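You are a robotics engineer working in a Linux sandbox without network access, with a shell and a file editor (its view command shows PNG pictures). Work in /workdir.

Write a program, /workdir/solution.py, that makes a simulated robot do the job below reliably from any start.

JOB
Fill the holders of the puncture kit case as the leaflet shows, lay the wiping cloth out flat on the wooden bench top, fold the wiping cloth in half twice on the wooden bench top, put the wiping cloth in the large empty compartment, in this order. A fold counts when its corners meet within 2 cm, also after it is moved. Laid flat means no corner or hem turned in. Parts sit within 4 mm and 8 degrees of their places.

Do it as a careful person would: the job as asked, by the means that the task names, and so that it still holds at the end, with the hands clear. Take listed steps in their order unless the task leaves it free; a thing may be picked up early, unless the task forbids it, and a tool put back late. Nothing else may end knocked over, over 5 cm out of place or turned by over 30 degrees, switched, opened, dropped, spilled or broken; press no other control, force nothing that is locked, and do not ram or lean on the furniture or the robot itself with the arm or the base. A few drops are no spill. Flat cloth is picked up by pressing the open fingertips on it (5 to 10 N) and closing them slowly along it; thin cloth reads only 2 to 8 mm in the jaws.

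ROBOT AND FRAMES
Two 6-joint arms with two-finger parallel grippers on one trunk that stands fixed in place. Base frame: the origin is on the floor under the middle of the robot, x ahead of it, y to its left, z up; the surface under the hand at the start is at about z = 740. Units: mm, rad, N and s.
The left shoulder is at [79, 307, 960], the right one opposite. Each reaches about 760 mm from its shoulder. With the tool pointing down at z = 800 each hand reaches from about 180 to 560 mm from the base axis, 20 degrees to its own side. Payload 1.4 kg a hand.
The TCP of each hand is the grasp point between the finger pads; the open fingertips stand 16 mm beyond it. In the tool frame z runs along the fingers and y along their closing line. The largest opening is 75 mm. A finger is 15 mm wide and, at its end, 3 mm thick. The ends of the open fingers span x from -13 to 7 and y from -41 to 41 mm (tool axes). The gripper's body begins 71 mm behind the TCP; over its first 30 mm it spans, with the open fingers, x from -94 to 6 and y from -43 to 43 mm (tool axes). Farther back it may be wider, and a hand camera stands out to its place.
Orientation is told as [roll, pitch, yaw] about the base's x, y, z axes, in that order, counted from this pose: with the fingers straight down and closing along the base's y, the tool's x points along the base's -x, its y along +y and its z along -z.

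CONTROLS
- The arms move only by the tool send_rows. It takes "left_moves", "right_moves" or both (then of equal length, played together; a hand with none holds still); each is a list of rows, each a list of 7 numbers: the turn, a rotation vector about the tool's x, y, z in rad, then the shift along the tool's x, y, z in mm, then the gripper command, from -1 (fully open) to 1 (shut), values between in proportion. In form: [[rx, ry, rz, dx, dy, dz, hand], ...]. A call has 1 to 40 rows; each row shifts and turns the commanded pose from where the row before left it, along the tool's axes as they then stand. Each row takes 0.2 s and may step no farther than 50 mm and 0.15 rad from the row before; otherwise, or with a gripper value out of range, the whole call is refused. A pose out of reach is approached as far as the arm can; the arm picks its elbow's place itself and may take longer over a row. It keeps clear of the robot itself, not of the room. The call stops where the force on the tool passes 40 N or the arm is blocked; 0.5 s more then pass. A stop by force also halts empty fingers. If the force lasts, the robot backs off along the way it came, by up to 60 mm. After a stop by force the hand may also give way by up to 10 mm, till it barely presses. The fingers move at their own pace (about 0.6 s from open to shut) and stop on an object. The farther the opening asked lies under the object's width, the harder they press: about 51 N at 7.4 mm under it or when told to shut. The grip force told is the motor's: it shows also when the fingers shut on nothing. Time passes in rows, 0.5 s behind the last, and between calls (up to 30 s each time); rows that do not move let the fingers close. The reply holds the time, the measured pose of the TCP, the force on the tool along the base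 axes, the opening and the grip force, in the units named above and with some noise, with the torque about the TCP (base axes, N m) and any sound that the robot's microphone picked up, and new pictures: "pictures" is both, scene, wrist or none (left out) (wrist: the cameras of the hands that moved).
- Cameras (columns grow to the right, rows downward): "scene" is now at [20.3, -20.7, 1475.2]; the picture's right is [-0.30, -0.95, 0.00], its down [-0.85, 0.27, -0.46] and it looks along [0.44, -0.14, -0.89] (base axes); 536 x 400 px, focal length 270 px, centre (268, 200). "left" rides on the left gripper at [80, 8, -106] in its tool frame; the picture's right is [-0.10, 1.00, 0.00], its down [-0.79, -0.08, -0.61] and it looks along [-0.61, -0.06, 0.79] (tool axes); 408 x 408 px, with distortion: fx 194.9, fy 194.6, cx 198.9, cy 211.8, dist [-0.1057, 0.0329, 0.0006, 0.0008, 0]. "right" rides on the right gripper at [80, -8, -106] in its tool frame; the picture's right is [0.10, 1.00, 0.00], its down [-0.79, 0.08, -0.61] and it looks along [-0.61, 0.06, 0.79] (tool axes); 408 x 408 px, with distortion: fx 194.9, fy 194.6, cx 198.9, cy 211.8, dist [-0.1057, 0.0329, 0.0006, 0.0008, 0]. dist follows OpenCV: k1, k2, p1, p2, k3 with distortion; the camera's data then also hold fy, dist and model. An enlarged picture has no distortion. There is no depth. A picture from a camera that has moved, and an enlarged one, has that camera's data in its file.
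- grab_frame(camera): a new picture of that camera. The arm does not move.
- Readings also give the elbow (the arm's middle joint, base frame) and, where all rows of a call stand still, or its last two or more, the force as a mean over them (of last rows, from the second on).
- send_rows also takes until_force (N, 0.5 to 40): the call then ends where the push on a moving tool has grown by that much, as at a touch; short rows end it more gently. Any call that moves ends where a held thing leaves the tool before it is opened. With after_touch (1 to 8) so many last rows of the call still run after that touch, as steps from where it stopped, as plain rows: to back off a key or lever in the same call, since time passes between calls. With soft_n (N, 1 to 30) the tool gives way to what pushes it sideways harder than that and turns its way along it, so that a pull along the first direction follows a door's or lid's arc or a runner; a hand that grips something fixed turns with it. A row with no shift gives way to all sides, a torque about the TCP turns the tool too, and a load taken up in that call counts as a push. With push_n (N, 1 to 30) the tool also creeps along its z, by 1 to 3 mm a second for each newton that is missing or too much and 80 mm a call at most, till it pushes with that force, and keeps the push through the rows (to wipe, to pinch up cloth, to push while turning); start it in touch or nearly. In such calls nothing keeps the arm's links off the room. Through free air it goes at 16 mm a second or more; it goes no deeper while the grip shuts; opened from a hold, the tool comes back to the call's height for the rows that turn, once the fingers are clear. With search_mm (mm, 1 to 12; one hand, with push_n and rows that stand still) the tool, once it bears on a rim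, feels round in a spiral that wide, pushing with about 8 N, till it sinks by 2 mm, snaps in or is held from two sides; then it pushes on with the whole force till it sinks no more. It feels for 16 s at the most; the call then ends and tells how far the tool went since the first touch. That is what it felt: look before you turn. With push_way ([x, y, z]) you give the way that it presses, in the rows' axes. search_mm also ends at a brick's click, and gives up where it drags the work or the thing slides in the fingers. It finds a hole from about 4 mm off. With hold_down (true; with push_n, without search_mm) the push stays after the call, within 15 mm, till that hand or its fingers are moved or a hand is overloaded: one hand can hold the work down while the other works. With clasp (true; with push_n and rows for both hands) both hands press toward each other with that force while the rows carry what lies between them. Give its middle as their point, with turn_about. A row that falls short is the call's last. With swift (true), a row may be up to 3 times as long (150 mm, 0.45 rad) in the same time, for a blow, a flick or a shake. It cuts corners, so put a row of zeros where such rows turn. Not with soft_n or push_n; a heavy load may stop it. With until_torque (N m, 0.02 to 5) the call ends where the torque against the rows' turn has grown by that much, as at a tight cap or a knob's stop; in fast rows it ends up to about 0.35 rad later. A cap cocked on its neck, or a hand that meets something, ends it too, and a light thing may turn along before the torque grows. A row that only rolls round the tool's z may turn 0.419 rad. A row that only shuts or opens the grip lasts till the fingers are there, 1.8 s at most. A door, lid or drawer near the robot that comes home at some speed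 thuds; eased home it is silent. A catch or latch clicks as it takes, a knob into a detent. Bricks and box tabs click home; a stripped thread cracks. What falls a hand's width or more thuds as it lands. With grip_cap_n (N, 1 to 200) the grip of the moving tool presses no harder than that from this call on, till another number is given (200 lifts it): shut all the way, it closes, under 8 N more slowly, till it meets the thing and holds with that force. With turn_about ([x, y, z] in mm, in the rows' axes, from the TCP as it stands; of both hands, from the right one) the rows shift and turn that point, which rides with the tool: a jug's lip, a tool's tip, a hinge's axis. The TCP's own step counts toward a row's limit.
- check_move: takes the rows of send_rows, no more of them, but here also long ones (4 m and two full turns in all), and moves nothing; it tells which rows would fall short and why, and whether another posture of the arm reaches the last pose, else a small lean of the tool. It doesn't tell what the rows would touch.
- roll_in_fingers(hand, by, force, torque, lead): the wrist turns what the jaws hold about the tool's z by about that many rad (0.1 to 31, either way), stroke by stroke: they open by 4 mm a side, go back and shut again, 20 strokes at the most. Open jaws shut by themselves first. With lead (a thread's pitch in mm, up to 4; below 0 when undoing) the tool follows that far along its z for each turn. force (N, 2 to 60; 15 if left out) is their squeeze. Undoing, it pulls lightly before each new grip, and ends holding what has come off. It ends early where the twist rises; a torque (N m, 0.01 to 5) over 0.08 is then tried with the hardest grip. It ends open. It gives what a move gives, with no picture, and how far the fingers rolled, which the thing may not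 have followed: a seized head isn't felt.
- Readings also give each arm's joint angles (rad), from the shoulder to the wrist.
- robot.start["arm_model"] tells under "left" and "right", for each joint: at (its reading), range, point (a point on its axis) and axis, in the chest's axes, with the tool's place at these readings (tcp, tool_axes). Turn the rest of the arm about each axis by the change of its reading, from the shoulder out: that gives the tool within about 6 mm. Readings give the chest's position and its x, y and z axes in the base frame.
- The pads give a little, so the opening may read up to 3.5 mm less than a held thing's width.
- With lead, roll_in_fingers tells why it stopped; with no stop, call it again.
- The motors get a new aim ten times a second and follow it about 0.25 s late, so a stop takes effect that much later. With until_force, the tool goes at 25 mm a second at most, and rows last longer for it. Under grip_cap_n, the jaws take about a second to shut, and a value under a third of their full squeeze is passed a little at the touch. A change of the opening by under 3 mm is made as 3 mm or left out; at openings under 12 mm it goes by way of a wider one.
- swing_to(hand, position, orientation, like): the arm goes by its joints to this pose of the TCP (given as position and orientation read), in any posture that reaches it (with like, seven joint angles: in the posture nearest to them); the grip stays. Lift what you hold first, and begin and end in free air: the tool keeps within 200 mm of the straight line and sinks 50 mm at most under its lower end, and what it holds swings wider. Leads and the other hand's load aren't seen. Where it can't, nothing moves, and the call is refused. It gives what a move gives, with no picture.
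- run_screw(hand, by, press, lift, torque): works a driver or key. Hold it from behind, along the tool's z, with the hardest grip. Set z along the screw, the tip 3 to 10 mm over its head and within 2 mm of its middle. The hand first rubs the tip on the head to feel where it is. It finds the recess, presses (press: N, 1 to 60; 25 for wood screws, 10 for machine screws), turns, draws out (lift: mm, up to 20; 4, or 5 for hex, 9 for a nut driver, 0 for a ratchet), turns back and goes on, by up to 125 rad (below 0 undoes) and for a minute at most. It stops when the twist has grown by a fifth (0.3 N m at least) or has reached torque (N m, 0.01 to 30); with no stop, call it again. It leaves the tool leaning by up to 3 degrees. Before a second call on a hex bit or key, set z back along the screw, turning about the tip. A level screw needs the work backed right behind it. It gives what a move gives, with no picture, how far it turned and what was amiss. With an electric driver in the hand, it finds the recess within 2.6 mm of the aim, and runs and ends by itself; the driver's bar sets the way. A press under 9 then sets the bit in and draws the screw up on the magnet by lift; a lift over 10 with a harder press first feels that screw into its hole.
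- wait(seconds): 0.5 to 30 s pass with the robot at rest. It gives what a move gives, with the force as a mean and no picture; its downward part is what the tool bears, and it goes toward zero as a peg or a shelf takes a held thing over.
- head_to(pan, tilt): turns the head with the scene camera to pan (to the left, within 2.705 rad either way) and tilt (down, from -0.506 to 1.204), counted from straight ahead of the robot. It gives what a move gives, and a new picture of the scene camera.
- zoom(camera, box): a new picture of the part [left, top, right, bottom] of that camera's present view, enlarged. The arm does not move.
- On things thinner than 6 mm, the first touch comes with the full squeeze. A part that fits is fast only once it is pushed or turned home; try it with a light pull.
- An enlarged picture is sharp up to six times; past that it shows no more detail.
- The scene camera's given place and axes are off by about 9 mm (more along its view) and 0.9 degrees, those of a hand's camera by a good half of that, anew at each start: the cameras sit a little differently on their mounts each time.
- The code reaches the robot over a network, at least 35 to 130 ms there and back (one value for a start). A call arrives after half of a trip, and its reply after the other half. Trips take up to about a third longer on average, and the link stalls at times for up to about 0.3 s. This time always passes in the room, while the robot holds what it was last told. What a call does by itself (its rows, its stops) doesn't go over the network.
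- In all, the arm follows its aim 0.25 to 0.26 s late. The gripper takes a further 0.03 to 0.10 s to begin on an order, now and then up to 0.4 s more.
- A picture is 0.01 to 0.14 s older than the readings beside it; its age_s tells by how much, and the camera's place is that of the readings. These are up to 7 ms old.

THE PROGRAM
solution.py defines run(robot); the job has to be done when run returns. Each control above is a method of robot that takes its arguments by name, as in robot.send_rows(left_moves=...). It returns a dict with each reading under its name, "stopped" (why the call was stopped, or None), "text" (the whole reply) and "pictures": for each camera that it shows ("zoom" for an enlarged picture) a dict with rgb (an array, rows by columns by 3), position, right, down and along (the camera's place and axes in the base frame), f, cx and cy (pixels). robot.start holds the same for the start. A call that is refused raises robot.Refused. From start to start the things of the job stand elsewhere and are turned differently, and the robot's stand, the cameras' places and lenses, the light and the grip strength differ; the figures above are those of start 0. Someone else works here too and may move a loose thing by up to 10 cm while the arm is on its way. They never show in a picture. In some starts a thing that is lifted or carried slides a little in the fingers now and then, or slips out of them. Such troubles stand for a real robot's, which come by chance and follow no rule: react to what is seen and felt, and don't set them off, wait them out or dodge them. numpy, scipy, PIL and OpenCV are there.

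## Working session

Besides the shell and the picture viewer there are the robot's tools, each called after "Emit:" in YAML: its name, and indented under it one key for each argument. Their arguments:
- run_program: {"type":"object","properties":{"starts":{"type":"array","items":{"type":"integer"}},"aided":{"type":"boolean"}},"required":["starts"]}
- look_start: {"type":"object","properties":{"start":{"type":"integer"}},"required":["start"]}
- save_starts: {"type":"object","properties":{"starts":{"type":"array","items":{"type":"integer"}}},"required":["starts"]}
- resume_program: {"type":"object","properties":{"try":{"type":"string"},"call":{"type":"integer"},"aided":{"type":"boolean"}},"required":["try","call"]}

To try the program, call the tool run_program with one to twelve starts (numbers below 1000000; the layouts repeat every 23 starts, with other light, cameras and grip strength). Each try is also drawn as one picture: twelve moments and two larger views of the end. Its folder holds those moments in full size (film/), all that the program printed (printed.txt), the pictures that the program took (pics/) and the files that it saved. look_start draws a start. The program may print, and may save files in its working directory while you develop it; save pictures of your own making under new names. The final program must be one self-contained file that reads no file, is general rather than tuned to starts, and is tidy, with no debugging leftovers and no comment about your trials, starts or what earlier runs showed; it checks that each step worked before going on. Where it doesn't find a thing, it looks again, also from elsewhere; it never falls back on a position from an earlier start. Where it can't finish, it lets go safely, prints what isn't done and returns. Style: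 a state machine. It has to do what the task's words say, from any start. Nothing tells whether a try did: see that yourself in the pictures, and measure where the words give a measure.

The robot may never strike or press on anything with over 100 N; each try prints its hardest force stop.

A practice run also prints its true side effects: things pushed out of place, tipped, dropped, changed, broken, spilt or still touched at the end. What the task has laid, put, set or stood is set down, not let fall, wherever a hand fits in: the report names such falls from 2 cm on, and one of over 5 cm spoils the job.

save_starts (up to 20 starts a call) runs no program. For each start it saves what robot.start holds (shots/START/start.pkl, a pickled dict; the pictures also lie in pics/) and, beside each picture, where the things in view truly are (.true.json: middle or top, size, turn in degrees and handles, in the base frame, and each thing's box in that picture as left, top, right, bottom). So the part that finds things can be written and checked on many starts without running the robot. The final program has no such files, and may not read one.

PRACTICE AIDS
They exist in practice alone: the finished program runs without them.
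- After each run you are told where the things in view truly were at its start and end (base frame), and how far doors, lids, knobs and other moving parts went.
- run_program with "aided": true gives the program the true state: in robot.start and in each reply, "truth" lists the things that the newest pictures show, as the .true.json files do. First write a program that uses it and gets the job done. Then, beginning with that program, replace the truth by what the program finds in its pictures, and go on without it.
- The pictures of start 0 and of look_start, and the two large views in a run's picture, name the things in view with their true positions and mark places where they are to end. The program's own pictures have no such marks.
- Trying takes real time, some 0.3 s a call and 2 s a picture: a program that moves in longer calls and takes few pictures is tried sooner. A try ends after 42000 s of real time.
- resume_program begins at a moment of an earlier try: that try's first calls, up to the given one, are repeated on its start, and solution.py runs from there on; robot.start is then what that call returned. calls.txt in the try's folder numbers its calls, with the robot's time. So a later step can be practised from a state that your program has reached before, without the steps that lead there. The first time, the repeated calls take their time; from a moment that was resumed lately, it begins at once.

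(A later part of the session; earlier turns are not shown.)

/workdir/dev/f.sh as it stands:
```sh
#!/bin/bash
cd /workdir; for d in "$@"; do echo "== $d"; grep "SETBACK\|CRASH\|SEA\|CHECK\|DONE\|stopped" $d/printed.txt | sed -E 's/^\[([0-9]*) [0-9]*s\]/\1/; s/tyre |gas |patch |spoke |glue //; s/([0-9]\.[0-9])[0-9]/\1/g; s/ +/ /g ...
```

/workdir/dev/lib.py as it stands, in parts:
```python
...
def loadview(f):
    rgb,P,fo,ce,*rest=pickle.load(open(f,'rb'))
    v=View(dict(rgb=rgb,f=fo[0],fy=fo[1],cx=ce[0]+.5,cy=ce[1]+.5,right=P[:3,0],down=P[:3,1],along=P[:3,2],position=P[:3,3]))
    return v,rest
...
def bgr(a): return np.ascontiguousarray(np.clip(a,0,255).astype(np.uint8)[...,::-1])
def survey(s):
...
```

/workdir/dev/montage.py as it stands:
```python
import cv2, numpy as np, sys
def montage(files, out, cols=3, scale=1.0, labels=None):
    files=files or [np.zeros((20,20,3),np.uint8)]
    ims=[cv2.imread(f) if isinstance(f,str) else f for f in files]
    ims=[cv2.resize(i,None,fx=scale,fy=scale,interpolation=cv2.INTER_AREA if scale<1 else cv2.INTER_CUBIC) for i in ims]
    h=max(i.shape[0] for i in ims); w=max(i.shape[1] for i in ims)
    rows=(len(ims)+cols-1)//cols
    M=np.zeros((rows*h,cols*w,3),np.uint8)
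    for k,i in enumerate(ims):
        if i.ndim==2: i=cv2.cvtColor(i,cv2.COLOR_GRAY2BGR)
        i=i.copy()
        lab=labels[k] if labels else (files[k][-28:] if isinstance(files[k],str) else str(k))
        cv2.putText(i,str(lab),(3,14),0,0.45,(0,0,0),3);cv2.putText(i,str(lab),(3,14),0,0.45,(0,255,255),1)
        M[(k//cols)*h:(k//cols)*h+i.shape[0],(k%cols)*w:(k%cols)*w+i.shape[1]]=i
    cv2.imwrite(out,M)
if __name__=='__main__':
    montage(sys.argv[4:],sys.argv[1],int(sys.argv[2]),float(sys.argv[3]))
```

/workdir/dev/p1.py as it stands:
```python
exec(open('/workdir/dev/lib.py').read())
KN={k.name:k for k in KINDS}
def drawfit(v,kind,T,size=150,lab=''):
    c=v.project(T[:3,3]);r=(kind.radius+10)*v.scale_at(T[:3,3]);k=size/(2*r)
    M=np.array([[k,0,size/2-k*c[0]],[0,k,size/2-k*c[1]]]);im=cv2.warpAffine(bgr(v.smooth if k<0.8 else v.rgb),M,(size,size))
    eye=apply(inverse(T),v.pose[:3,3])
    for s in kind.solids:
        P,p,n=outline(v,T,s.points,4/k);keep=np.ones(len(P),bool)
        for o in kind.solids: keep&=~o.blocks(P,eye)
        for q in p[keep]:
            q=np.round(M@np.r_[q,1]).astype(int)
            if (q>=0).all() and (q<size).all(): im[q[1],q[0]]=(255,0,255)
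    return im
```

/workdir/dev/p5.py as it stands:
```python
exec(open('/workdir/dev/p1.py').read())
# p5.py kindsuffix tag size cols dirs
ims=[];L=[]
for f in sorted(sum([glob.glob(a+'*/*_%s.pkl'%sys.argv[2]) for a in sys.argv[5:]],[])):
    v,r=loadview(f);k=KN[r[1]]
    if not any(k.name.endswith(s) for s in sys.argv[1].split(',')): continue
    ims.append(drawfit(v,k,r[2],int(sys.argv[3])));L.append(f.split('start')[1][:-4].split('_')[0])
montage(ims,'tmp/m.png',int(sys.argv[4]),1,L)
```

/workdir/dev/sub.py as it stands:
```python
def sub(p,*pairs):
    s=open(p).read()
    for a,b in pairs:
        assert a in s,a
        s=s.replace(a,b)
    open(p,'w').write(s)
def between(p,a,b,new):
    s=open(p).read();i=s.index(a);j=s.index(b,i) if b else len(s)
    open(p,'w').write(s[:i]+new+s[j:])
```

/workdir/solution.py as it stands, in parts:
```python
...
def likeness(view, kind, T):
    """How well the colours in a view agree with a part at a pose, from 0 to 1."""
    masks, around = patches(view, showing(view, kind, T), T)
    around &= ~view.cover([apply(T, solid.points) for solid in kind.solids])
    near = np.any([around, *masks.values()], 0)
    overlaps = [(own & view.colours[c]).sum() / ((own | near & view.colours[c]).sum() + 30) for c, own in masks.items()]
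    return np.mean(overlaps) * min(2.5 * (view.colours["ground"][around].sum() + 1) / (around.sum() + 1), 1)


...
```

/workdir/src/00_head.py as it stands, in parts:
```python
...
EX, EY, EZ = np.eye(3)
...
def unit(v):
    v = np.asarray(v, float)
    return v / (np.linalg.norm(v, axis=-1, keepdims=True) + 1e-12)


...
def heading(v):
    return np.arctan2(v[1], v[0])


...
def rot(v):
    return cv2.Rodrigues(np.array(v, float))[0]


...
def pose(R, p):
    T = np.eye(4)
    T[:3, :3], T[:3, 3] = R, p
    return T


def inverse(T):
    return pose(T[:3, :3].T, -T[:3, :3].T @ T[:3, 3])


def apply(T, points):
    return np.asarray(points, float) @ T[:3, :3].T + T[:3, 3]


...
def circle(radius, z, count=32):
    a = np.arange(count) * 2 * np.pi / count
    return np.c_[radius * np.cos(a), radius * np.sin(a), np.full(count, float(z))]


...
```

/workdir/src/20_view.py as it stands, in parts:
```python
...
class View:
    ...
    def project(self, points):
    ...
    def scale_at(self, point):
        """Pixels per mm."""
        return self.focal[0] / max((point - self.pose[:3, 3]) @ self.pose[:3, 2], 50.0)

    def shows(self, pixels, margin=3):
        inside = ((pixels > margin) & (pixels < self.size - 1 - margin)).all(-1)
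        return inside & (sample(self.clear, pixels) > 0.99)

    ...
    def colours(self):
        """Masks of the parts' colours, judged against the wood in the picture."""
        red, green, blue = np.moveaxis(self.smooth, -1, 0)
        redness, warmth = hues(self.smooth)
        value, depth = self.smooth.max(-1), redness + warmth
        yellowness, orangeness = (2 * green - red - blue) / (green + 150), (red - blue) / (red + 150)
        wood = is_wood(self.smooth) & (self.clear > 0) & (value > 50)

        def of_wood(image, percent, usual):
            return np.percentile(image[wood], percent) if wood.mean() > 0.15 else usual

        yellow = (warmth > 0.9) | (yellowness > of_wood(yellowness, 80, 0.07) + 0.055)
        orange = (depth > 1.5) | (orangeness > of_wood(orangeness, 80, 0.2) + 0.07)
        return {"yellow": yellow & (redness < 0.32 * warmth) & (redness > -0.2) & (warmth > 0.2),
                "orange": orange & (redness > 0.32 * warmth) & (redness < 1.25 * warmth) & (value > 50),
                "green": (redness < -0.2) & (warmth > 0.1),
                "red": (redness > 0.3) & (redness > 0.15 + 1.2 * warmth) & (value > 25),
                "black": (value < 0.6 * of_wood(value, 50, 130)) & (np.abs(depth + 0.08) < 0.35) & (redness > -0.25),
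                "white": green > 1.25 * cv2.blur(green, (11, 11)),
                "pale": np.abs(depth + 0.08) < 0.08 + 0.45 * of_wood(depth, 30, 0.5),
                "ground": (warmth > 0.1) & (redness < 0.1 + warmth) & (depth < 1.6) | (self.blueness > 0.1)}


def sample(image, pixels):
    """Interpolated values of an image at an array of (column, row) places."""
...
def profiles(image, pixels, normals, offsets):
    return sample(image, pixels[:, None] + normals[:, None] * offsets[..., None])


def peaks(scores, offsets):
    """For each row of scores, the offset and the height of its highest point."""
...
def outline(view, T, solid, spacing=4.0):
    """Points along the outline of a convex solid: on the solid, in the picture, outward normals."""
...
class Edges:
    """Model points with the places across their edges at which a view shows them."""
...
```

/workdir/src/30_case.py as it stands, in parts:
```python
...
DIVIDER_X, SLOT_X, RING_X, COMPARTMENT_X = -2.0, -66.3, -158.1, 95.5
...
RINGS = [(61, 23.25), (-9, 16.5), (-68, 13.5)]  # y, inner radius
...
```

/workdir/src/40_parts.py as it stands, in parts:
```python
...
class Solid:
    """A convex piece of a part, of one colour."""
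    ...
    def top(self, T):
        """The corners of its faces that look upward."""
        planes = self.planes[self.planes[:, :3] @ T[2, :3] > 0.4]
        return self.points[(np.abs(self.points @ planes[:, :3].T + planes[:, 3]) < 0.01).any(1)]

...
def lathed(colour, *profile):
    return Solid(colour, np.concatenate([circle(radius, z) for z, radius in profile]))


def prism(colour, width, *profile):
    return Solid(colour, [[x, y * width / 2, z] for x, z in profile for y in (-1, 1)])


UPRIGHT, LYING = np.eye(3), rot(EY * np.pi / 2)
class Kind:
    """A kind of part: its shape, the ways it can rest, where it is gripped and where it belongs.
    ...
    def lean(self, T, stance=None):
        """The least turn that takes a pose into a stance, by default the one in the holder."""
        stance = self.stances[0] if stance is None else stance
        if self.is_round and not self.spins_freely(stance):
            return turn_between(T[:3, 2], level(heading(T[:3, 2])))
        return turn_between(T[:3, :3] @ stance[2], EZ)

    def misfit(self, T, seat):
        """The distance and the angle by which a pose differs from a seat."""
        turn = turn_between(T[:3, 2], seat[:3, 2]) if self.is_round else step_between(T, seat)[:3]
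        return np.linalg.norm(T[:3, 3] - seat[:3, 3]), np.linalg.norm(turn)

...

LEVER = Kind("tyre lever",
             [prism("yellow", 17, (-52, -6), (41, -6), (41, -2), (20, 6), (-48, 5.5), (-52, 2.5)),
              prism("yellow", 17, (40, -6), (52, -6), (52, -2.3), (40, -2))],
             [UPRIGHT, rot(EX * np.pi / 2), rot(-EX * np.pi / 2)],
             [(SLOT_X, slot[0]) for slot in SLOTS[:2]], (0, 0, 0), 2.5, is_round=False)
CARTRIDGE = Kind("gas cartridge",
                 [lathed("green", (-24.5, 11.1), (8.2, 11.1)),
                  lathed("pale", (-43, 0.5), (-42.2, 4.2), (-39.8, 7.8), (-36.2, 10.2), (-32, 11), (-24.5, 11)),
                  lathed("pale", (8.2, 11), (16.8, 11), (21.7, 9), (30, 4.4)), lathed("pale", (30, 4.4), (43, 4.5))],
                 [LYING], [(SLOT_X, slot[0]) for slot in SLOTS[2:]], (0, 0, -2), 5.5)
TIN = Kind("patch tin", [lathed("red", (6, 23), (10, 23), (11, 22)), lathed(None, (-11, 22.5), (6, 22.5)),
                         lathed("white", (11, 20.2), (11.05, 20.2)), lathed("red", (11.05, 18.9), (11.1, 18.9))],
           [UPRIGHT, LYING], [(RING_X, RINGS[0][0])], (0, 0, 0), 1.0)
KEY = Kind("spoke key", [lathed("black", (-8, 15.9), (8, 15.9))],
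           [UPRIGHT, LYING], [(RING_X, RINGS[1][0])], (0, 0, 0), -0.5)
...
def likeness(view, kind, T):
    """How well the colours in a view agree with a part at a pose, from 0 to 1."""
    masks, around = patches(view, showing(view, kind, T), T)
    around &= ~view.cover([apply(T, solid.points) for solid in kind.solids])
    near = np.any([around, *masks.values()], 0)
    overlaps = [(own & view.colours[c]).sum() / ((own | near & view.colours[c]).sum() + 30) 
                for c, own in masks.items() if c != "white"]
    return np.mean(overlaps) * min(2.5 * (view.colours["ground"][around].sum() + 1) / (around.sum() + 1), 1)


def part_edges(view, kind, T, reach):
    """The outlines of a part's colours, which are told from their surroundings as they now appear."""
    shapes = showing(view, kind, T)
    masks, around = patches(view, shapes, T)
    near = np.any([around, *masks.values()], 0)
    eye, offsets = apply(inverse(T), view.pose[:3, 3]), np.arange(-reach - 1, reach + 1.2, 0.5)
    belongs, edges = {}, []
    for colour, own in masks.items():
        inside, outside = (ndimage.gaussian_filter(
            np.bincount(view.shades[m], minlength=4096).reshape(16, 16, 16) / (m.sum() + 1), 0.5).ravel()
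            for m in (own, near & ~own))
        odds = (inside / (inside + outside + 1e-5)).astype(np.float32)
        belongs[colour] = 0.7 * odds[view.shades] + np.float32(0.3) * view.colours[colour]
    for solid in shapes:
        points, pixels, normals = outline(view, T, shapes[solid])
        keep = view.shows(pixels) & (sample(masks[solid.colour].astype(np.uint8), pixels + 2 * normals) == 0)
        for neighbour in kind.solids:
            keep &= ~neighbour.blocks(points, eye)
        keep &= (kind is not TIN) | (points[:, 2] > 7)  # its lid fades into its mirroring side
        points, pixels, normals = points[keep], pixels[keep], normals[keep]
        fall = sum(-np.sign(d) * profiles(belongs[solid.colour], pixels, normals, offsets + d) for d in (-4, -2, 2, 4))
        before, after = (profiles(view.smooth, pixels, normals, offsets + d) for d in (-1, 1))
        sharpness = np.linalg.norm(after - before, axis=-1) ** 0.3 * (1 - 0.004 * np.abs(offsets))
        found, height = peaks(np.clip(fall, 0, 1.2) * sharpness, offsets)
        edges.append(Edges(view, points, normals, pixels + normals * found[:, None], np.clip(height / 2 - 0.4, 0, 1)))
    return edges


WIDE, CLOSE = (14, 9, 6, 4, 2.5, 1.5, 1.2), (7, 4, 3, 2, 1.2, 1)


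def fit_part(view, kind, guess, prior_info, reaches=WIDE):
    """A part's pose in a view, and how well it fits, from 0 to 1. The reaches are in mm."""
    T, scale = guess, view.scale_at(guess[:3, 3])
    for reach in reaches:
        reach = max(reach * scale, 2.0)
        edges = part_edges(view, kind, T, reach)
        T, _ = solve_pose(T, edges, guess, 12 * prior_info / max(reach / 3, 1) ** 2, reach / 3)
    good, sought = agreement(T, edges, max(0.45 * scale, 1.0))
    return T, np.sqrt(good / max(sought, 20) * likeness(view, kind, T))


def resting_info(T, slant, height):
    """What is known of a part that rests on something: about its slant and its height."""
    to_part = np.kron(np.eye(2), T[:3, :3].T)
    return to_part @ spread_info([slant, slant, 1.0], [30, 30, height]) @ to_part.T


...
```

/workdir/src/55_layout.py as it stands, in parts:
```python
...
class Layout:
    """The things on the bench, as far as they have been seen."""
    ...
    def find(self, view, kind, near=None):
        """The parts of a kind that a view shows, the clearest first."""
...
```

View /workdir/tmp/m.png

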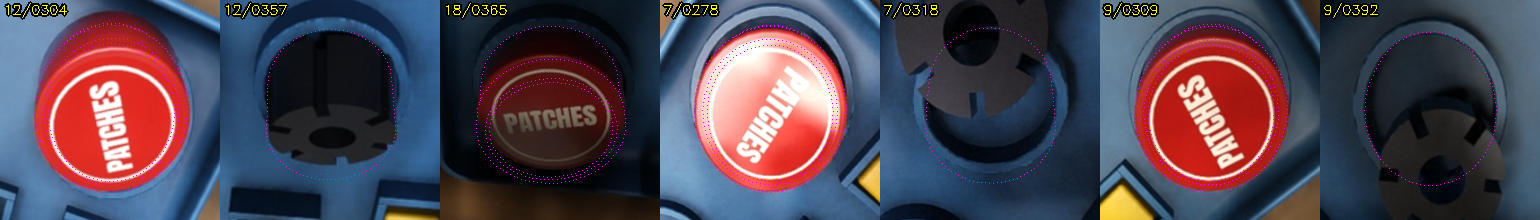

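```bash
cd /workdir && W=210 dev/f.sh runs/029_start{7,9,12,18}; grep -h "NOTE" runs/029_start{7,9}/printed.txt | cut -c1-260 | head -8
```

```text
== runs/029_start7
84 lever 0.9 [-1.3 0.2 0.6] 0.8 ([-1 0 0] 0 0)  0 [0.2 0.5 -0.5]
130 lever 0.9 [-0.3 0.1 1.0] 1.5 ([1 -1 0] 0 -1)  0 [-0.2 -0.3 3.3] s[1.5 1.1 1.9]
175 cartridge 0.7 [-1.7 0.9 -1.0] 0.8 ([0 1 0] 6 0)  0 [-1.3 0.4 -1.1]
222 cartridge 0.7 [-0.1 -1.2 -1.6] 0.5 ([0 -1 0] 8 0)  0 [-0.9 1.6 -1.4]
278 tin 0.6 [0.3 -0.7 -0.9] 2.6 ([0 -2 0] 0 5)  0 [-0.6 -1.2 6.7] s[0.4 -0.9 5.2] 1 [0.6 -0.2 0.7]
318 key 0.2 [-0.0 0.8 -0.1] 0.1 ([-12 18 7] 30 -34)  0 [-2.1 2.2 -0.7]
318 SETBACK the key does not sit in its holder 
325 SETBACK there is no way to grip the key 
342 SETBACK the key was not gripped 
354 SETBACK there is no way to grip the key 
== runs/029_start9
88 lever 0.9 [-0.6 -0.3 1.1] 1.0 ([2 0 0] 0 -1)  0 [1. 0.4 3.2] s[1.2 1.0 1.3]
130 lever 0.9 [0.6 -0.7 -0.1] 1.8 ([1 0 0] 0 0)  0 [-0.6 0.3 1.1]
201 cartridge 0.6 [-1.5 -0.8 -0.8] 0.6 ([-1 0 0] 135 180)  0 [-1.1 0.5 -1.5]
264 cartridge 0.7 [0.9 0.2 -0.4] 1.0 ([2 0 0] 9 0)  0 [0.3 1.6 -1.2]
309 tin 0.8 [0.0 0.4 0.7] 0.8 ([0 1 4] 11 -11)  0 [0.2 1.1 3.4] s[-0.5 -1.3 0.1]
345 SETBACK the key cannot be made out in the fingers 
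346 NOTE send_rows stopped in row 1 (right hand): the held thing left the tool; the commanded pose is now the measured one 
 ~[346 466s] lag right [-0.7 -0.7 -0.2 0.2 7.9 -40.0] [-2.1 -1.3 0.5] [] stopped in row 1 (right hand): the held thing left the tool; the commanded pose is now the measured one 
392 key 0.4 [-0.9 1.0 1.0] 1.4 ([11 -5 8] 0 -47)  0 [-1.9 1.8 4.7] s[-0.4 1.0 1.3]
460 bottle 0.7 [-0.8 -0.0 -1.5] 0.8 ([0 1 0] 0 83)  0 [0.7 0.2 -1.7]
466 DONE 
== runs/029_start12
91 lever 0.9 [-0.1 1.5 -0.4] 1.3 ([2 2 0] 0 0)  0 [-0.2 1.8 0.6]
151 lever 0.9 [1.5 -1.3 3.0] 2.9 ([2 -1 3] 3 0)  0 [-0.1 -0.4 2.7] s[0.1 -0.5 1.6]
151 SETBACK the lever does not sit in its holder 
211 cartridge 0.7 [-2.6 0.1 -0.7] 1.1 ([-1 1 0] 0 -1)  0 [-0.3 -0.0 1.6]
258 cartridge 0.7 [-1.8 0.6 -0.9] 0.7 ([-2 1 0] 0 0)  0 [-2.1 0.6 -3.2]
304 tin 0.6 [-3.3 -2.7 0.7] 0.4 ([-4 -3 7] 20 -57)  0 [0.3 0.0 3.1] s[0.4 -1.2 2.1]
304 SETBACK the tin does not sit in its holder 
357 key 0.5 [2.1 -0.0 1.0] 2.9 ([0 0 5] 21 -74)  0 [5.4 3.3 11.8] s[5.7 3.4 11.5] 1 [12.5 4.4 7.0] s[12.5 4.4 7.0] 2 [8.4 3.1 10.0] s[8.4 3.1 10.0] 3 [8.5 3.1 10.0] s[8.5 3.1 10.0]
435 bottle 0.6 [-1.2 -0.0 -1.5] 0.6 ([-1 -1 0] 0 57)  0 [-0.7 -0.8 -1.9]
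441 DONE 
== runs/029_start18
117 lever 0.7 [0.4 -0.8 0.6] 3.3 ([10 -2 3] 6 -180)  0 [1.8 0.2 4.6] s[2.1 1.5 2.5] 1 [-3.5 0.6 1.3]
185 lever 0.9 [0.0 0.9 -0.0] 2.0 ([-1 1 0] 0 0)  0 [0.1 0.1 -0.5]
255 cartridge 0.7 [0.5 0.1 0.1] 0.4 ([0 0 0] 12 0)  0 [-0.1 -0.8 -1.0]
321 cartridge 0.6 [0.1 -0.6 -0.5] 0.3 ([0 0 0] 27 0)  0 [0.4 -1.3 -1.6]
365 tin 0.4 [-0.1 0.7 0.4] 0.7 ([1 0 0] 0 15)  0 [-0.2 1.0 -3.5]
389 SETBACK the tin cannot be made out in the fingers 
[125 164s] NOTE send_rows {'the left tool went since the first touch': '[0.2, -0.2, -1.0]'}
[264 341s] NOTE send_rows {'the left tool went since the first touch': '[0.2, 0.1, -1.1]'}
[83 117s] NOTE send_rows {'the right tool went since the first touch': '[0.2, 0.0, -1.5]'}
[304 416s] NOTE send_rows {'right hand out of reach, approached as far as the arm can': "row 3 (row 3: the arm would meet the robot's body; short by 0.0 mm and 0.0 rad)", 'the right tool went since the first touch': '[0.4, -0.6, -3.5]'}
[346 466s] NOTE send_rows stopped in row 1 (right hand): the held thing left the tool; the commanded pose is now the measured one
[387 535s] NOTE send_rows {'the right tool went since the first touch': '[1.5, 0.5, -3.5]'}
```

```bash
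cd /workdir && cat > dev/p4.py <<'E'
exec(open('/workdir/dev/p1.py').read())
trace=lambda *a,**k:0
ims=[];L=[];out={}
for f in sorted(sum([glob.glob(a+'*/*_check.pkl') for a in sys.argv[1:]],[])):
    v,r=loadview(f);v.clear=r[0].astype(np.float32);k=KN[r[1]];C=loadview(f.replace('check','case'))[1][-1]
    seat=min((C@s for s in k.seats),key=lambda s:np.linalg.norm(s[:3,3]-r[2][:3,3]))
    n=int(f[-14:-10]);line=[l for l in open(f.rsplit('/',1)[0]+'/printed.txt') if l.startswith(f'[{n} ') and 'CHECK' in l][0]
    tr=eval(line[line.index('(['):])
    lay=Layout(type('C',(),dict(case=lambda:C)));lay.board=pose(np.eye(3),[0,900,740])
    F=lay.find(v,k,seat[:3,3])
    T,s=(F[0].pose,F[0].score) if F else (seat,0)
    e=T[:3,3]-seat[:3,3];ray=unit(seat[:3,3]-v.pose[:3,3]);e2=e-ray*(e@ray);e=C[:3,:3].T@e
    out.setdefault(k.name,[]).append('%.1f|%.1f (%d %d %d) %d|%d %d %d %d'%(s,np.linalg.norm(e2),*e,k.misfit(T,seat)[1]*57,*tr[0],tr[1]*(k is not CARTRIDGE)))
    if k in(TIN,KEY) or s<0.5: ims.append(drawfit(v,k,T,150));L.append('')
for k,o in out.items(): print(k,' ; '.join(o))
montage(ims[:20],'tmp/m.png',10,1,L)
E
time python3 dev/p4.py runs/029
```

```text
tyre lever 1.0|1.1 (2 0 -4) 4|2 0 0 0 ; 1.0|1.8 (0 1 -1) 1|2 2 0 0 ; 1.0|3.4 (1 -1 3) 2|2 -1 3 3 ; 0.0|0.0 (0 0 0) 0|10 -2 3 6 ; 0.9|1.0 (-1 0 -2) 4|-1 1 0 0 ; 1.0|3.6 (4 0 -3) 11|5 -1 3 4 ; 1.0|0.4 (0 0 0) 2|-1 -1 0 0 ; 1.0|1.9 (-2 0 0) 5|-1 0 0 0 ; 1.0|0.4 (0 0 1) 2|1 -1 0 0 ; 1.0|2.0 (2 0 0) 4|2 0 0 0 ; 1.0|1.1 (0 0 0) 2|1 0 0 0
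gas cartridge 0.8|2.7 (-2 0 0) 1|-1 1 0 0 ; 0.7|2.1 (-1 0 -1) 0|-2 1 0 0 ; 0.7|0.2 (-1 0 -4) 1|0 0 0 0 ; 0.7|0.7 (-2 0 -4) 1|0 0 0 0 ; 0.7|0.2 (-1 0 4) 6|2 -1 0 0 ; 0.8|2.2 (1 0 1) 2|2 0 2 0 ; 0.7|2.3 (-1 1 -1) 1|0 1 0 0 ; 0.7|1.7 (1 -1 -3) 1|0 -1 0 0 ; 0.7|2.0 (-1 0 0) 1|-1 0 0 0 ; 0.7|0.8 (1 0 0) 0|2 0 0 0
patch tin 0.9|5.7 (-7 -4 12) 123|-4 -3 7 20 ; 0.9|6.7 (12 1 4) 98|1 0 0 0 ; 0.7|0.9 (-1 1 6) 128|0 -2 0 0 ; 0.9|1.5 (-2 -2 11) 127|0 1 4 11
spoke key 0.8|1.5 (0 0 1) 20|0 0 5 21 ; 0.8|16.6 (-12 19 4) 25|-12 18 7 30 ; 0.7|13.2 (11 -5 5) 2|11 -5 8 0
glue bottle 0.7|0.8 (0 0 -3) 3|-1 -1 0 0 ; 0.7|1.0 (0 0 0) 6|0 1 0 0
real	0m12.022s
user	0m11.840s
sys	0m0.132s
```

View /workdir/tmp/m.png

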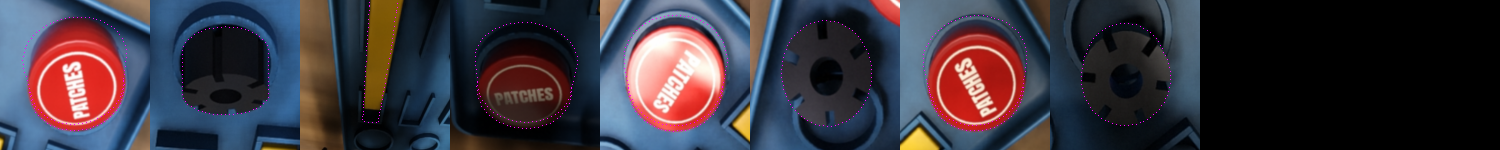

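```bash
cd /workdir && cat > tmp/s.py <<'E'
exec(open('dev/sub.py').read())
sub('src/40_parts.py',
('''TIN = Kind("patch tin", [lathed("red", (6, 23), (10, 23), (11, 22)), lathed(None, (-11, 22.5), (6, 22.5)),
                         lathed("white", (11, 20.2), (11.05, 20.2)), lathed("red", (11.05, 18.9), (11.1, 18.9))],
           [UPRIGHT, LYING], [(RING_X, RINGS[0][0])], (0, 0, 0), 1.0)''',
'''TIN = Kind("patch tin", [lathed("red", (3, 23), (10, 23), (11, 22)), lathed(None, (-11, 22.5), (3, 22.5))],
           [UPRIGHT], [(RING_X, RINGS[0][0])], (0, 0, 0), 1.0)'''),
('''                for c, own in masks.items() if c != "white"]''','''                for c, own in masks.items()]'''),
('''        edges.append(Edges(view, points, normals, pixels + normals * found[:, None], np.clip(height / 2 - 0.4, 0, 1)))
    return edges
''','''        edges.append(Edges(view, points, normals, pixels + normals * found[:, None], np.clip(height / 2 - 0.4, 0, 1)))
    return edges


def lid_ring(view, T, reach):
    """The white line that is printed round the tin's lid."""
    points, pixels, normals = outline(view, T, circle(19.55, 11, 64))
    points, pixels, normals = (a[view.shows(pixels)] for a in (points, pixels, normals))
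    offsets, gap = np.arange(-reach - 1, reach + 1.2, 0.5), 1.2 * view.scale_at(T[:3, 3]) + 1
    inner, line, outer = (profiles(view.smooth[..., 1], pixels, normals, offsets + d) for d in (-gap, 0, gap))
    found, height = peaks(line - (inner + outer) / 2 - np.abs(inner - outer) / 4, offsets)
    return [Edges(view, points, normals, pixels + normals * found[:, None], np.clip(height / 10 - 0.5, 0, 1))]
'''),
('''    for reach in reaches:
        reach = max(reach * scale, 2.0)
        edges = part_edges(view, kind, T, reach)
''','''    for reach in reaches:
        by_ring, reach = kind is TIN and reach < 7, max(reach * scale, 2.0)
        edges = lid_ring(view, T, reach) if by_ring else part_edges(view, kind, T, reach)
'''))
sub('src/20_view.py',('''                "white": green > 1.25 * cv2.blur(green, (11, 11)),
''',''))
E
python3 tmp/s.py; python3 dev/p4.py runs/029 | grep tin; cp tmp/m.png tmp/m1.png; python3 dev/p2.py
```

```text
patch tin 0.8|4.3 (-2 -1 -7) 20|-4 -3 7 20 ; 0.8|3.9 (-7 -1 -15) 4|1 0 0 0 ; 0.6|0.4 (1 -3 -14) 1|0 -2 0 0 ; 0.9|0.4 (0 2 -10) 12|0 1 4 11
23 1s ['lever yaw 4 tilt 22/10']
25 2s ['lever yaw -179 tilt 8/0']
32 2s ['MISS ridge 507', 'e key yaw 0 tilt 6/29']
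34 2s ['lever yaw 178 tilt 10/12']
35 1s ['lever yaw -179 tilt 0/0', 'ottle yaw -179 tilt 90/90']
38 2s ['MISS lever 372', 'FALSE lever 0.96']
39 2s ['FALSE e key 0.49']
40 2s ['lever yaw 179 tilt 0/0']
41 2s ['lever yaw -2 tilt 14/27']
43 2s ['lever yaw -179 tilt 4/9', 'lever yaw -176 tilt 0/0']
44 1s ['lever yaw 179 tilt 0/0', 'MISS h tin 172', 'MISS e key 194']
tyre lever [0.32 1.85 6.87 0.67 0.91 0.98]
gas cartridge [0.28 2.11 4.47 0.59 0.64 0.73]
patch tin [0.26 1.66 3.36 0.55 0.91 0.94]
spoke key [0.62 2.5  7.46 0.54 0.65 0.71]
glue bottle [1.14 2.66 7.06 0.62 0.67 0.9 ]
```

View /workdir/tmp/m1.png

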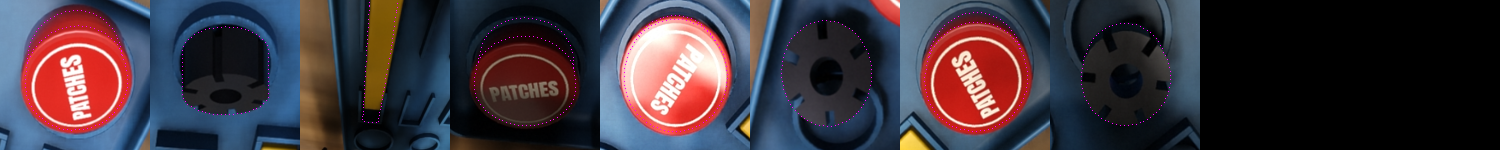

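```bash
cd /workdir && sed -i 's/circle(19.55, 11, 64)/circle(18.0, 11, 64)/' src/40_parts.py && python3 dev/p4.py runs/029 | grep tin; python3 dev/p5.py lever look 200 8 runs/029_start0 runs/029_start18
```

```text
patch tin 0.9|4.4 (-4 -3 5) 20|-4 -3 7 20 ; 0.9|4.1 (0 0 -5) 4|1 0 0 0 ; 0.7|0.5 (0 0 -1) 0|0 -2 0 0 ; 0.9|0.3 (0 0 2) 11|0 1 4 11
```

View /workdir/tmp/m.png

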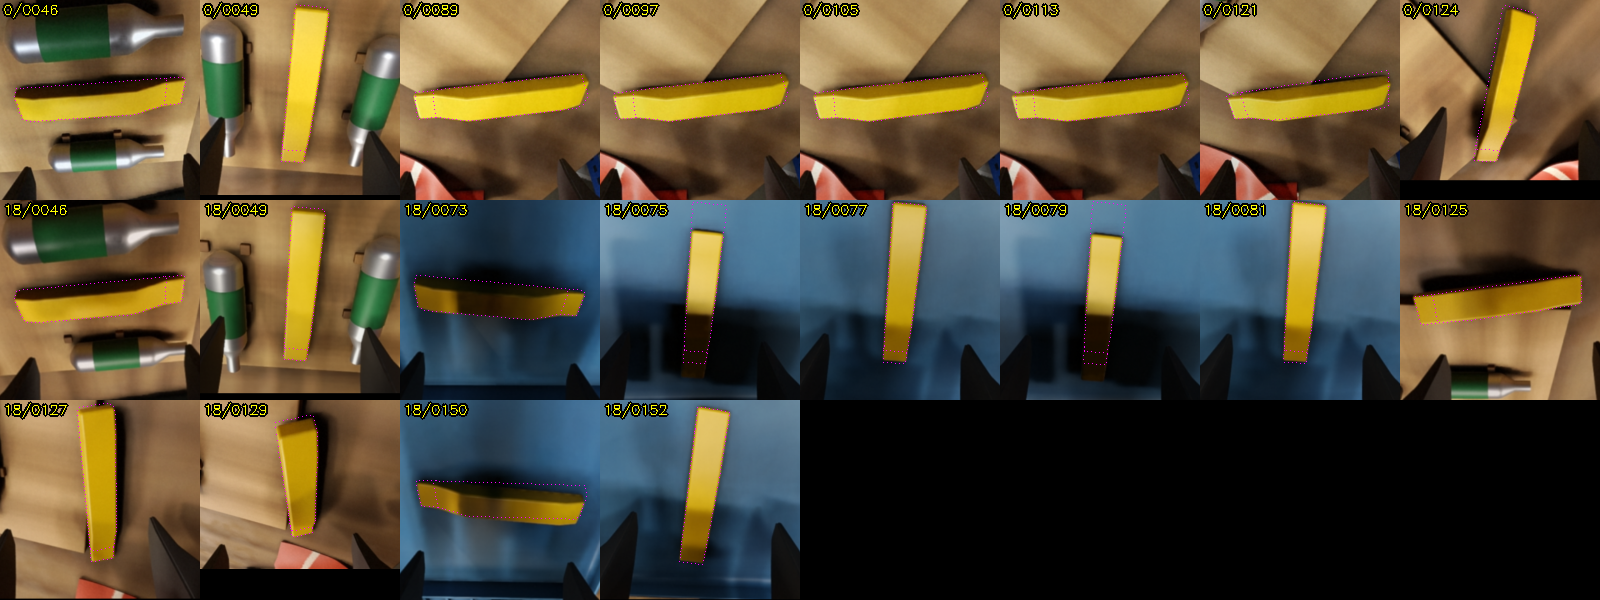

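```bash
cd /workdir && cat > dev/p6.py <<'E'
exec(open('/workdir/dev/p1.py').read())
ims=[];L=[];out=[]
for f in sorted(sum([glob.glob(a+'*/*_look.pkl') for a in sys.argv[1:]],[])):
    v,r=loadview(f);v.clear=r[0].astype(np.float32);k=KN[r[1]]
    if k is not LEVER: continue
    T0=r[2];ray=unit(T0[:3,3]-v.pose[:3,3]);side=abs(ray@unit(np.cross(T0[:3,0],EZ)))
    if side<0.25: continue
    o=[]
    for fl in (0,np.pi):
        G=pose(rot(EZ*(heading(T0[:3,0])+fl)),T0[:3,3]+[1.5,1.5,0]);sl=0.3 if np.linalg.norm(k.lean(T0))>0.1 else 0.03
        T,s=fit_part(v,k,G,resting_info(G,sl,4),WIDE[2:]);l=likeness(v,k,T);o.append('%.2f/%.2f'%(s*s/max(l,1e-3),l))
        if '18' in f: 
            im=drawfit(v,k,T,200);ims.append(im);L.append(o[-1])
    out.append('%s %.1f %s'%(f.split('start')[1][:-9],side,' '.join(o)))
print(' | '.join(out))
montage(ims[:16],'tmp/m.png',8,1,L)
E
python3 dev/p6.py runs/029; python3 - <<'E'
exec(open('/workdir/dev/lib.py').read())
print([[int(t['yaw']+90) for t in survey(s)['get']('tyre lever')] for s in range(23,46)])
E
```

```text
0/0046 0.6 0.56/0.86 0.37/0.63 | 0/0089 0.6 0.48/0.97 0.33/0.85 | 0/0097 0.6 0.45/0.88 0.34/0.84 | 0/0105 0.6 0.49/0.91 0.33/0.85 | 0/0113 0.6 0.61/0.82 0.35/0.84 | 0/0121 0.6 0.72/0.95 0.57/0.93 | 0/0124 0.3 0.87/0.94 0.68/0.93 | 12/0048 0.6 0.57/0.88 0.33/0.63 | 12/0099 0.6 0.56/0.86 0.28/0.86 | 18/0046 0.6 0.58/0.87 0.29/0.86 | 18/0073 0.6 0.53/0.84 0.31/0.80 | 18/0125 0.6 0.72/0.95 0.69/0.96 | 18/0150 0.6 0.28/0.78 0.15/0.58 | 21/0048 0.6 0.54/0.88 0.33/0.88 | 21/0095 0.6 0.51/0.86 0.52/0.86 | 21/0140 0.6 0.34/0.20 0.50/0.82 | 21/0210 0.6 0.64/0.92 0.49/0.88 | 7/0046 0.6 0.57/0.88 0.29/0.86 | 7/0092 0.6 0.60/0.87 0.50/0.59 | 9/0046 0.6 0.58/0.88 0.36/0.64 | 9/0096 0.6 0.54/0.97 0.36/0.84
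[[-64, -9], [16, 0], [0, 0], [-5, -5], [-1, -1], [12, -4], [-20, 1], [0, 0], [165, 1], [-23, 0], [27, -6], [56, -3], [0, 0], [229, 10], [-4, -4], [232, -2], [6, 3], [30, -1], [10, 0], [1, 1], [248, 87], [107, -5], [-1, -1]]
```

View /workdir/tmp/m.png

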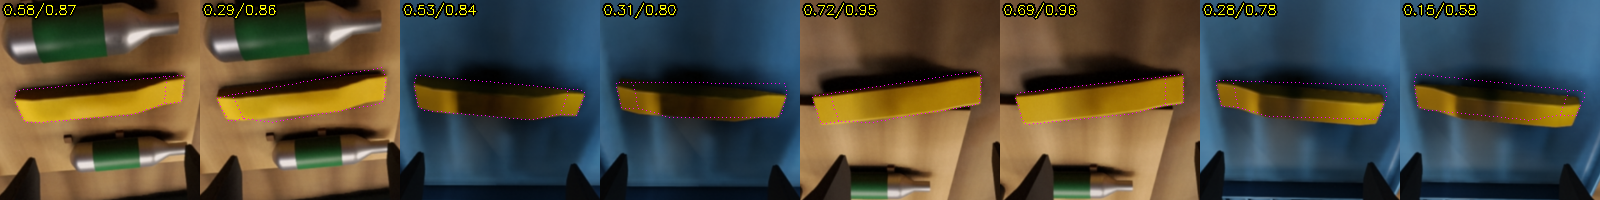

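```bash
cd /workdir && cat > tmp/q.py <<'E'
exec(open('/workdir/dev/p1.py').read())
rows=[]
for f in ['0/0046','7/0046','9/0096','0/0121']:
    v,r=loadview('runs/029_start%s_look.pkl'%f);v.clear=r[0].astype(np.float32);T=r[2]
    eye=apply(inverse(T),v.pose[:3,3])
    for y in (8.5*np.sign(eye[1]),):
        z,x=np.mgrid[24:-10:-1/8,-58:58:1/8]
        im=bgr(255*(sample(v.rgb,v.project(apply(T,np.stack([x,x*0+y,z],-1))))/255)**0.6)
        for zz in (-6,0,6): im[int((24-zz)*8),::6]=(255,0,0)
        for xx in range(-50,51,10): im[::6,int((xx+58)*8)]=(255,0,0)
        rows.append(im)
montage(rows,'tmp/m.png',2,1,['']*4)
E
python3 tmp/q.py
```

```text
(no output)
```

View /workdir/tmp/m.png

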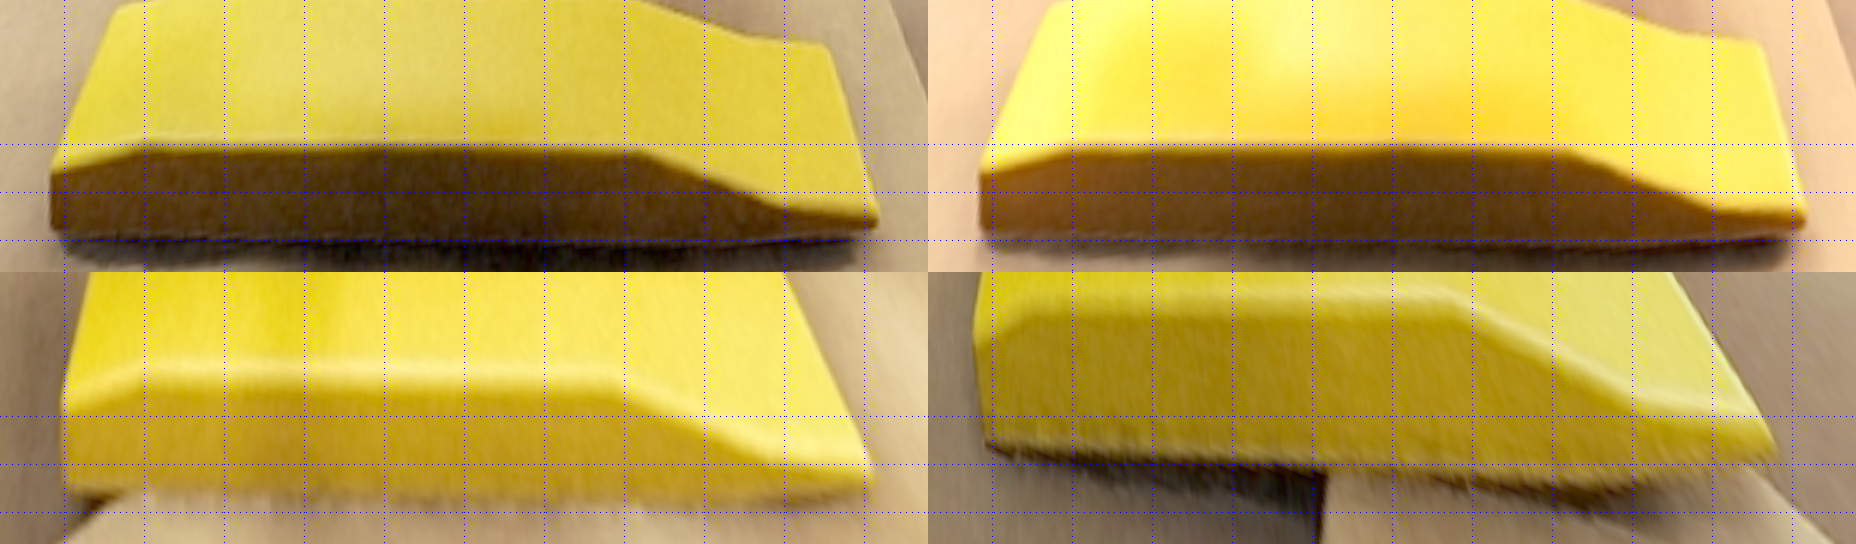

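```bash
cd /workdir && cat > tmp/s.py <<'E'
exec(open('dev/sub.py').read())
sub('src/40_parts.py',
('''             [prism("yellow", 17, (-52, -6), (41, -6), (41, -2), (20, 6), (-48, 5.5), (-52, 2.5)),
              prism("yellow", 17, (40, -6), (52, -6), (52, -2.3), (40, -2))],''',
'''             [prism("yellow", 17, (-52, -5), (-35, -6), (39.5, -6), (39.5, -1), (22.5, 6), (-40, 6), (-52, 3)),
              prism("yellow", 17, (39, -6), (52, -4), (52, -2.2), (39, -1))],'''))
E
python3 tmp/s.py; sed -i "s/if '18' in f: /if any(a in f for a in ('18\/0125','18\/0150','21\/0095','21\/0140','9\/0096','0\/0089','21\/0210','7\/0092')):/" dev/p6.py; python3 dev/p6.py runs/029
```

```text
0/0046 0.6 0.61/0.86 0.34/0.88 | 0/0089 0.6 0.56/0.92 0.33/0.83 | 0/0097 0.6 0.54/0.91 0.32/0.83 | 0/0105 0.6 0.63/0.86 0.38/0.83 | 0/0113 0.6 0.59/0.84 0.35/0.83 | 0/0121 0.6 0.69/0.94 0.60/0.94 | 0/0124 0.3 0.88/0.93 0.68/0.93 | 12/0048 0.6 0.63/0.89 0.30/0.88 | 12/0099 0.6 0.61/0.87 0.31/0.87 | 18/0046 0.6 0.60/0.89 0.32/0.88 | 18/0073 0.6 0.59/0.84 0.31/0.78 | 18/0125 0.6 0.74/0.96 0.74/0.97 | 18/0150 0.6 0.26/0.78 0.51/0.61 | 21/0048 0.6 0.54/0.90 0.35/0.89 | 21/0095 0.6 0.22/0.47 0.55/0.82 | 21/0140 0.6 0.13/0.44 0.23/0.51 | 21/0210 0.6 0.63/0.92 0.51/0.90 | 7/0046 0.6 0.62/0.90 0.33/0.88 | 7/0092 0.6 0.63/0.88 0.34/0.62 | 9/0046 0.6 0.64/0.90 0.34/0.89 | 9/0096 0.6 0.62/0.93 0.28/0.95
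```

View /workdir/tmp/m.png

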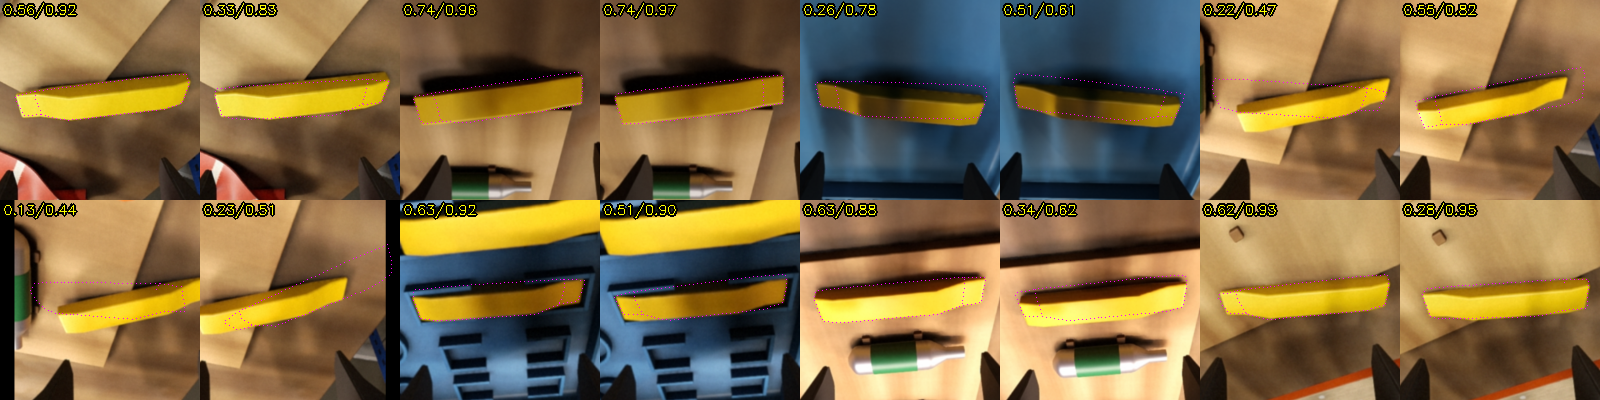

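```bash
cd /workdir && cat > tmp/s.py <<'E'
exec(open('dev/sub.py').read())
sub('src/40_parts.py',
('''LEVER = Kind("tyre lever",
             [prism("yellow", 17, (-52, -5), (-35, -6), (39.5, -6), (39.5, -1), (22.5, 6), (-40, 6), (-52, 3)),
              prism("yellow", 17, (39, -6), (52, -4), (52, -2.2), (39, -1))],''',
'''LEVER = Kind("tyre lever",
             slabs("yellow", 17, (-52, -5, 3), (-40, -6, 6), (22.5, -6, 6), (39.5, -6, -1), (52, -4, -2.2)),'''),
('''def prism(colour, width, *profile):
    return Solid(colour, [[x, y * width / 2, z] for x, z in profile for y in (-1, 1)])
''','''def slabs(colour, width, *sections):
    """A bar, piece by piece, from its sections: x, bottom, top."""
    return [Solid(colour, [[x, y * width / 2, z] for x, *ends in pair for z in ends for y in (-1, 1)])
            for pair in zip(sections, sections[1:])]
'''))
E
python3 tmp/s.py;  python3 dev/p6.py runs/029; python3 - <<'E'
exec(open('/workdir/dev/lib.py').read())
print([(s-23,t['name'][-3:],t['tilt'],t['centre'][2],t['size']) for s in range(23,46) for n in ('tyre lever','spoke key','patch tin','glue bottle') for t in survey(s)['get'](n) if t['tilt']>2])
E
```

```text
0/0046 0.6 0.99/0.96 0.37/0.93 | 0/0089 0.6 0.98/0.96 0.38/0.88 | 0/0097 0.6 1.00/0.98 0.38/0.88 | 0/0105 0.6 0.99/0.98 0.37/0.88 | 0/0113 0.6 0.97/0.97 0.34/0.88 | 0/0121 0.6 0.53/0.93 0.28/0.94 | 0/0124 0.3 0.76/0.97 0.69/0.92 | 12/0048 0.6 0.99/0.98 0.36/0.93 | 12/0099 0.6 0.99/0.98 0.38/0.92 | 18/0046 0.6 1.00/0.98 0.40/0.93 | 18/0073 0.6 0.83/0.82 0.41/0.78 | 18/0125 0.6 0.87/0.98 0.96/0.98 | 18/0150 0.6 0.97/0.81 0.48/0.73 | 21/0048 0.6 0.95/0.98 0.40/0.93 | 21/0095 0.6 0.23/0.70 0.41/0.77 | 21/0140 0.6 0.19/0.47 0.46/0.84 | 21/0210 0.6 0.97/0.94 0.43/0.93 | 7/0046 0.6 0.99/0.98 0.37/0.93 | 7/0092 0.6 0.99/0.98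 0.39/0.94 | 9/0046 0.6 1.00/0.97 0.41/0.93 | 9/0096 0.6 0.99/0.97 0.42/0.90
[(0, 'ver', 10, 754.0, [18.0, 104.0, 12.0]), (6, 'ver', 18, 754.0, [18.0, 104.0, 12.0]), (8, 'ver', 21, 752.0, [18.0, 104.0, 12.0]), (9, 'key', 29, 755.0, [32.0, 32.0, 16.0]), (9, 'tle', 90, 753.0, [26.0, 26.0, 52.0]), (10, 'ver', 16, 754.0, [18.0, 104.0, 12.0]), (11, 'ver', 12, 754.0, [18.0, 104.0, 12.0]), (12, 'tle', 90, 753.0, [26.0, 26.0, 52.0]), (15, 'ver', 11, 755.0, [18.0, 104.0, 12.0]), (16, 'ver', 46, 751.0, [18.0, 104.0, 12.0]), (18, 'ver', 27, 751.0, [18.0, 104.0, 12.0]), (18, 'tle', 90, 753.0, [26.0, 26.0, 52.0]), (20, 'ver', 9, 754.0, [18.0, 104.0, 12.0]), (21, 'ver', 11, 754.0, [18.0, 104.0, 12.0])]
```

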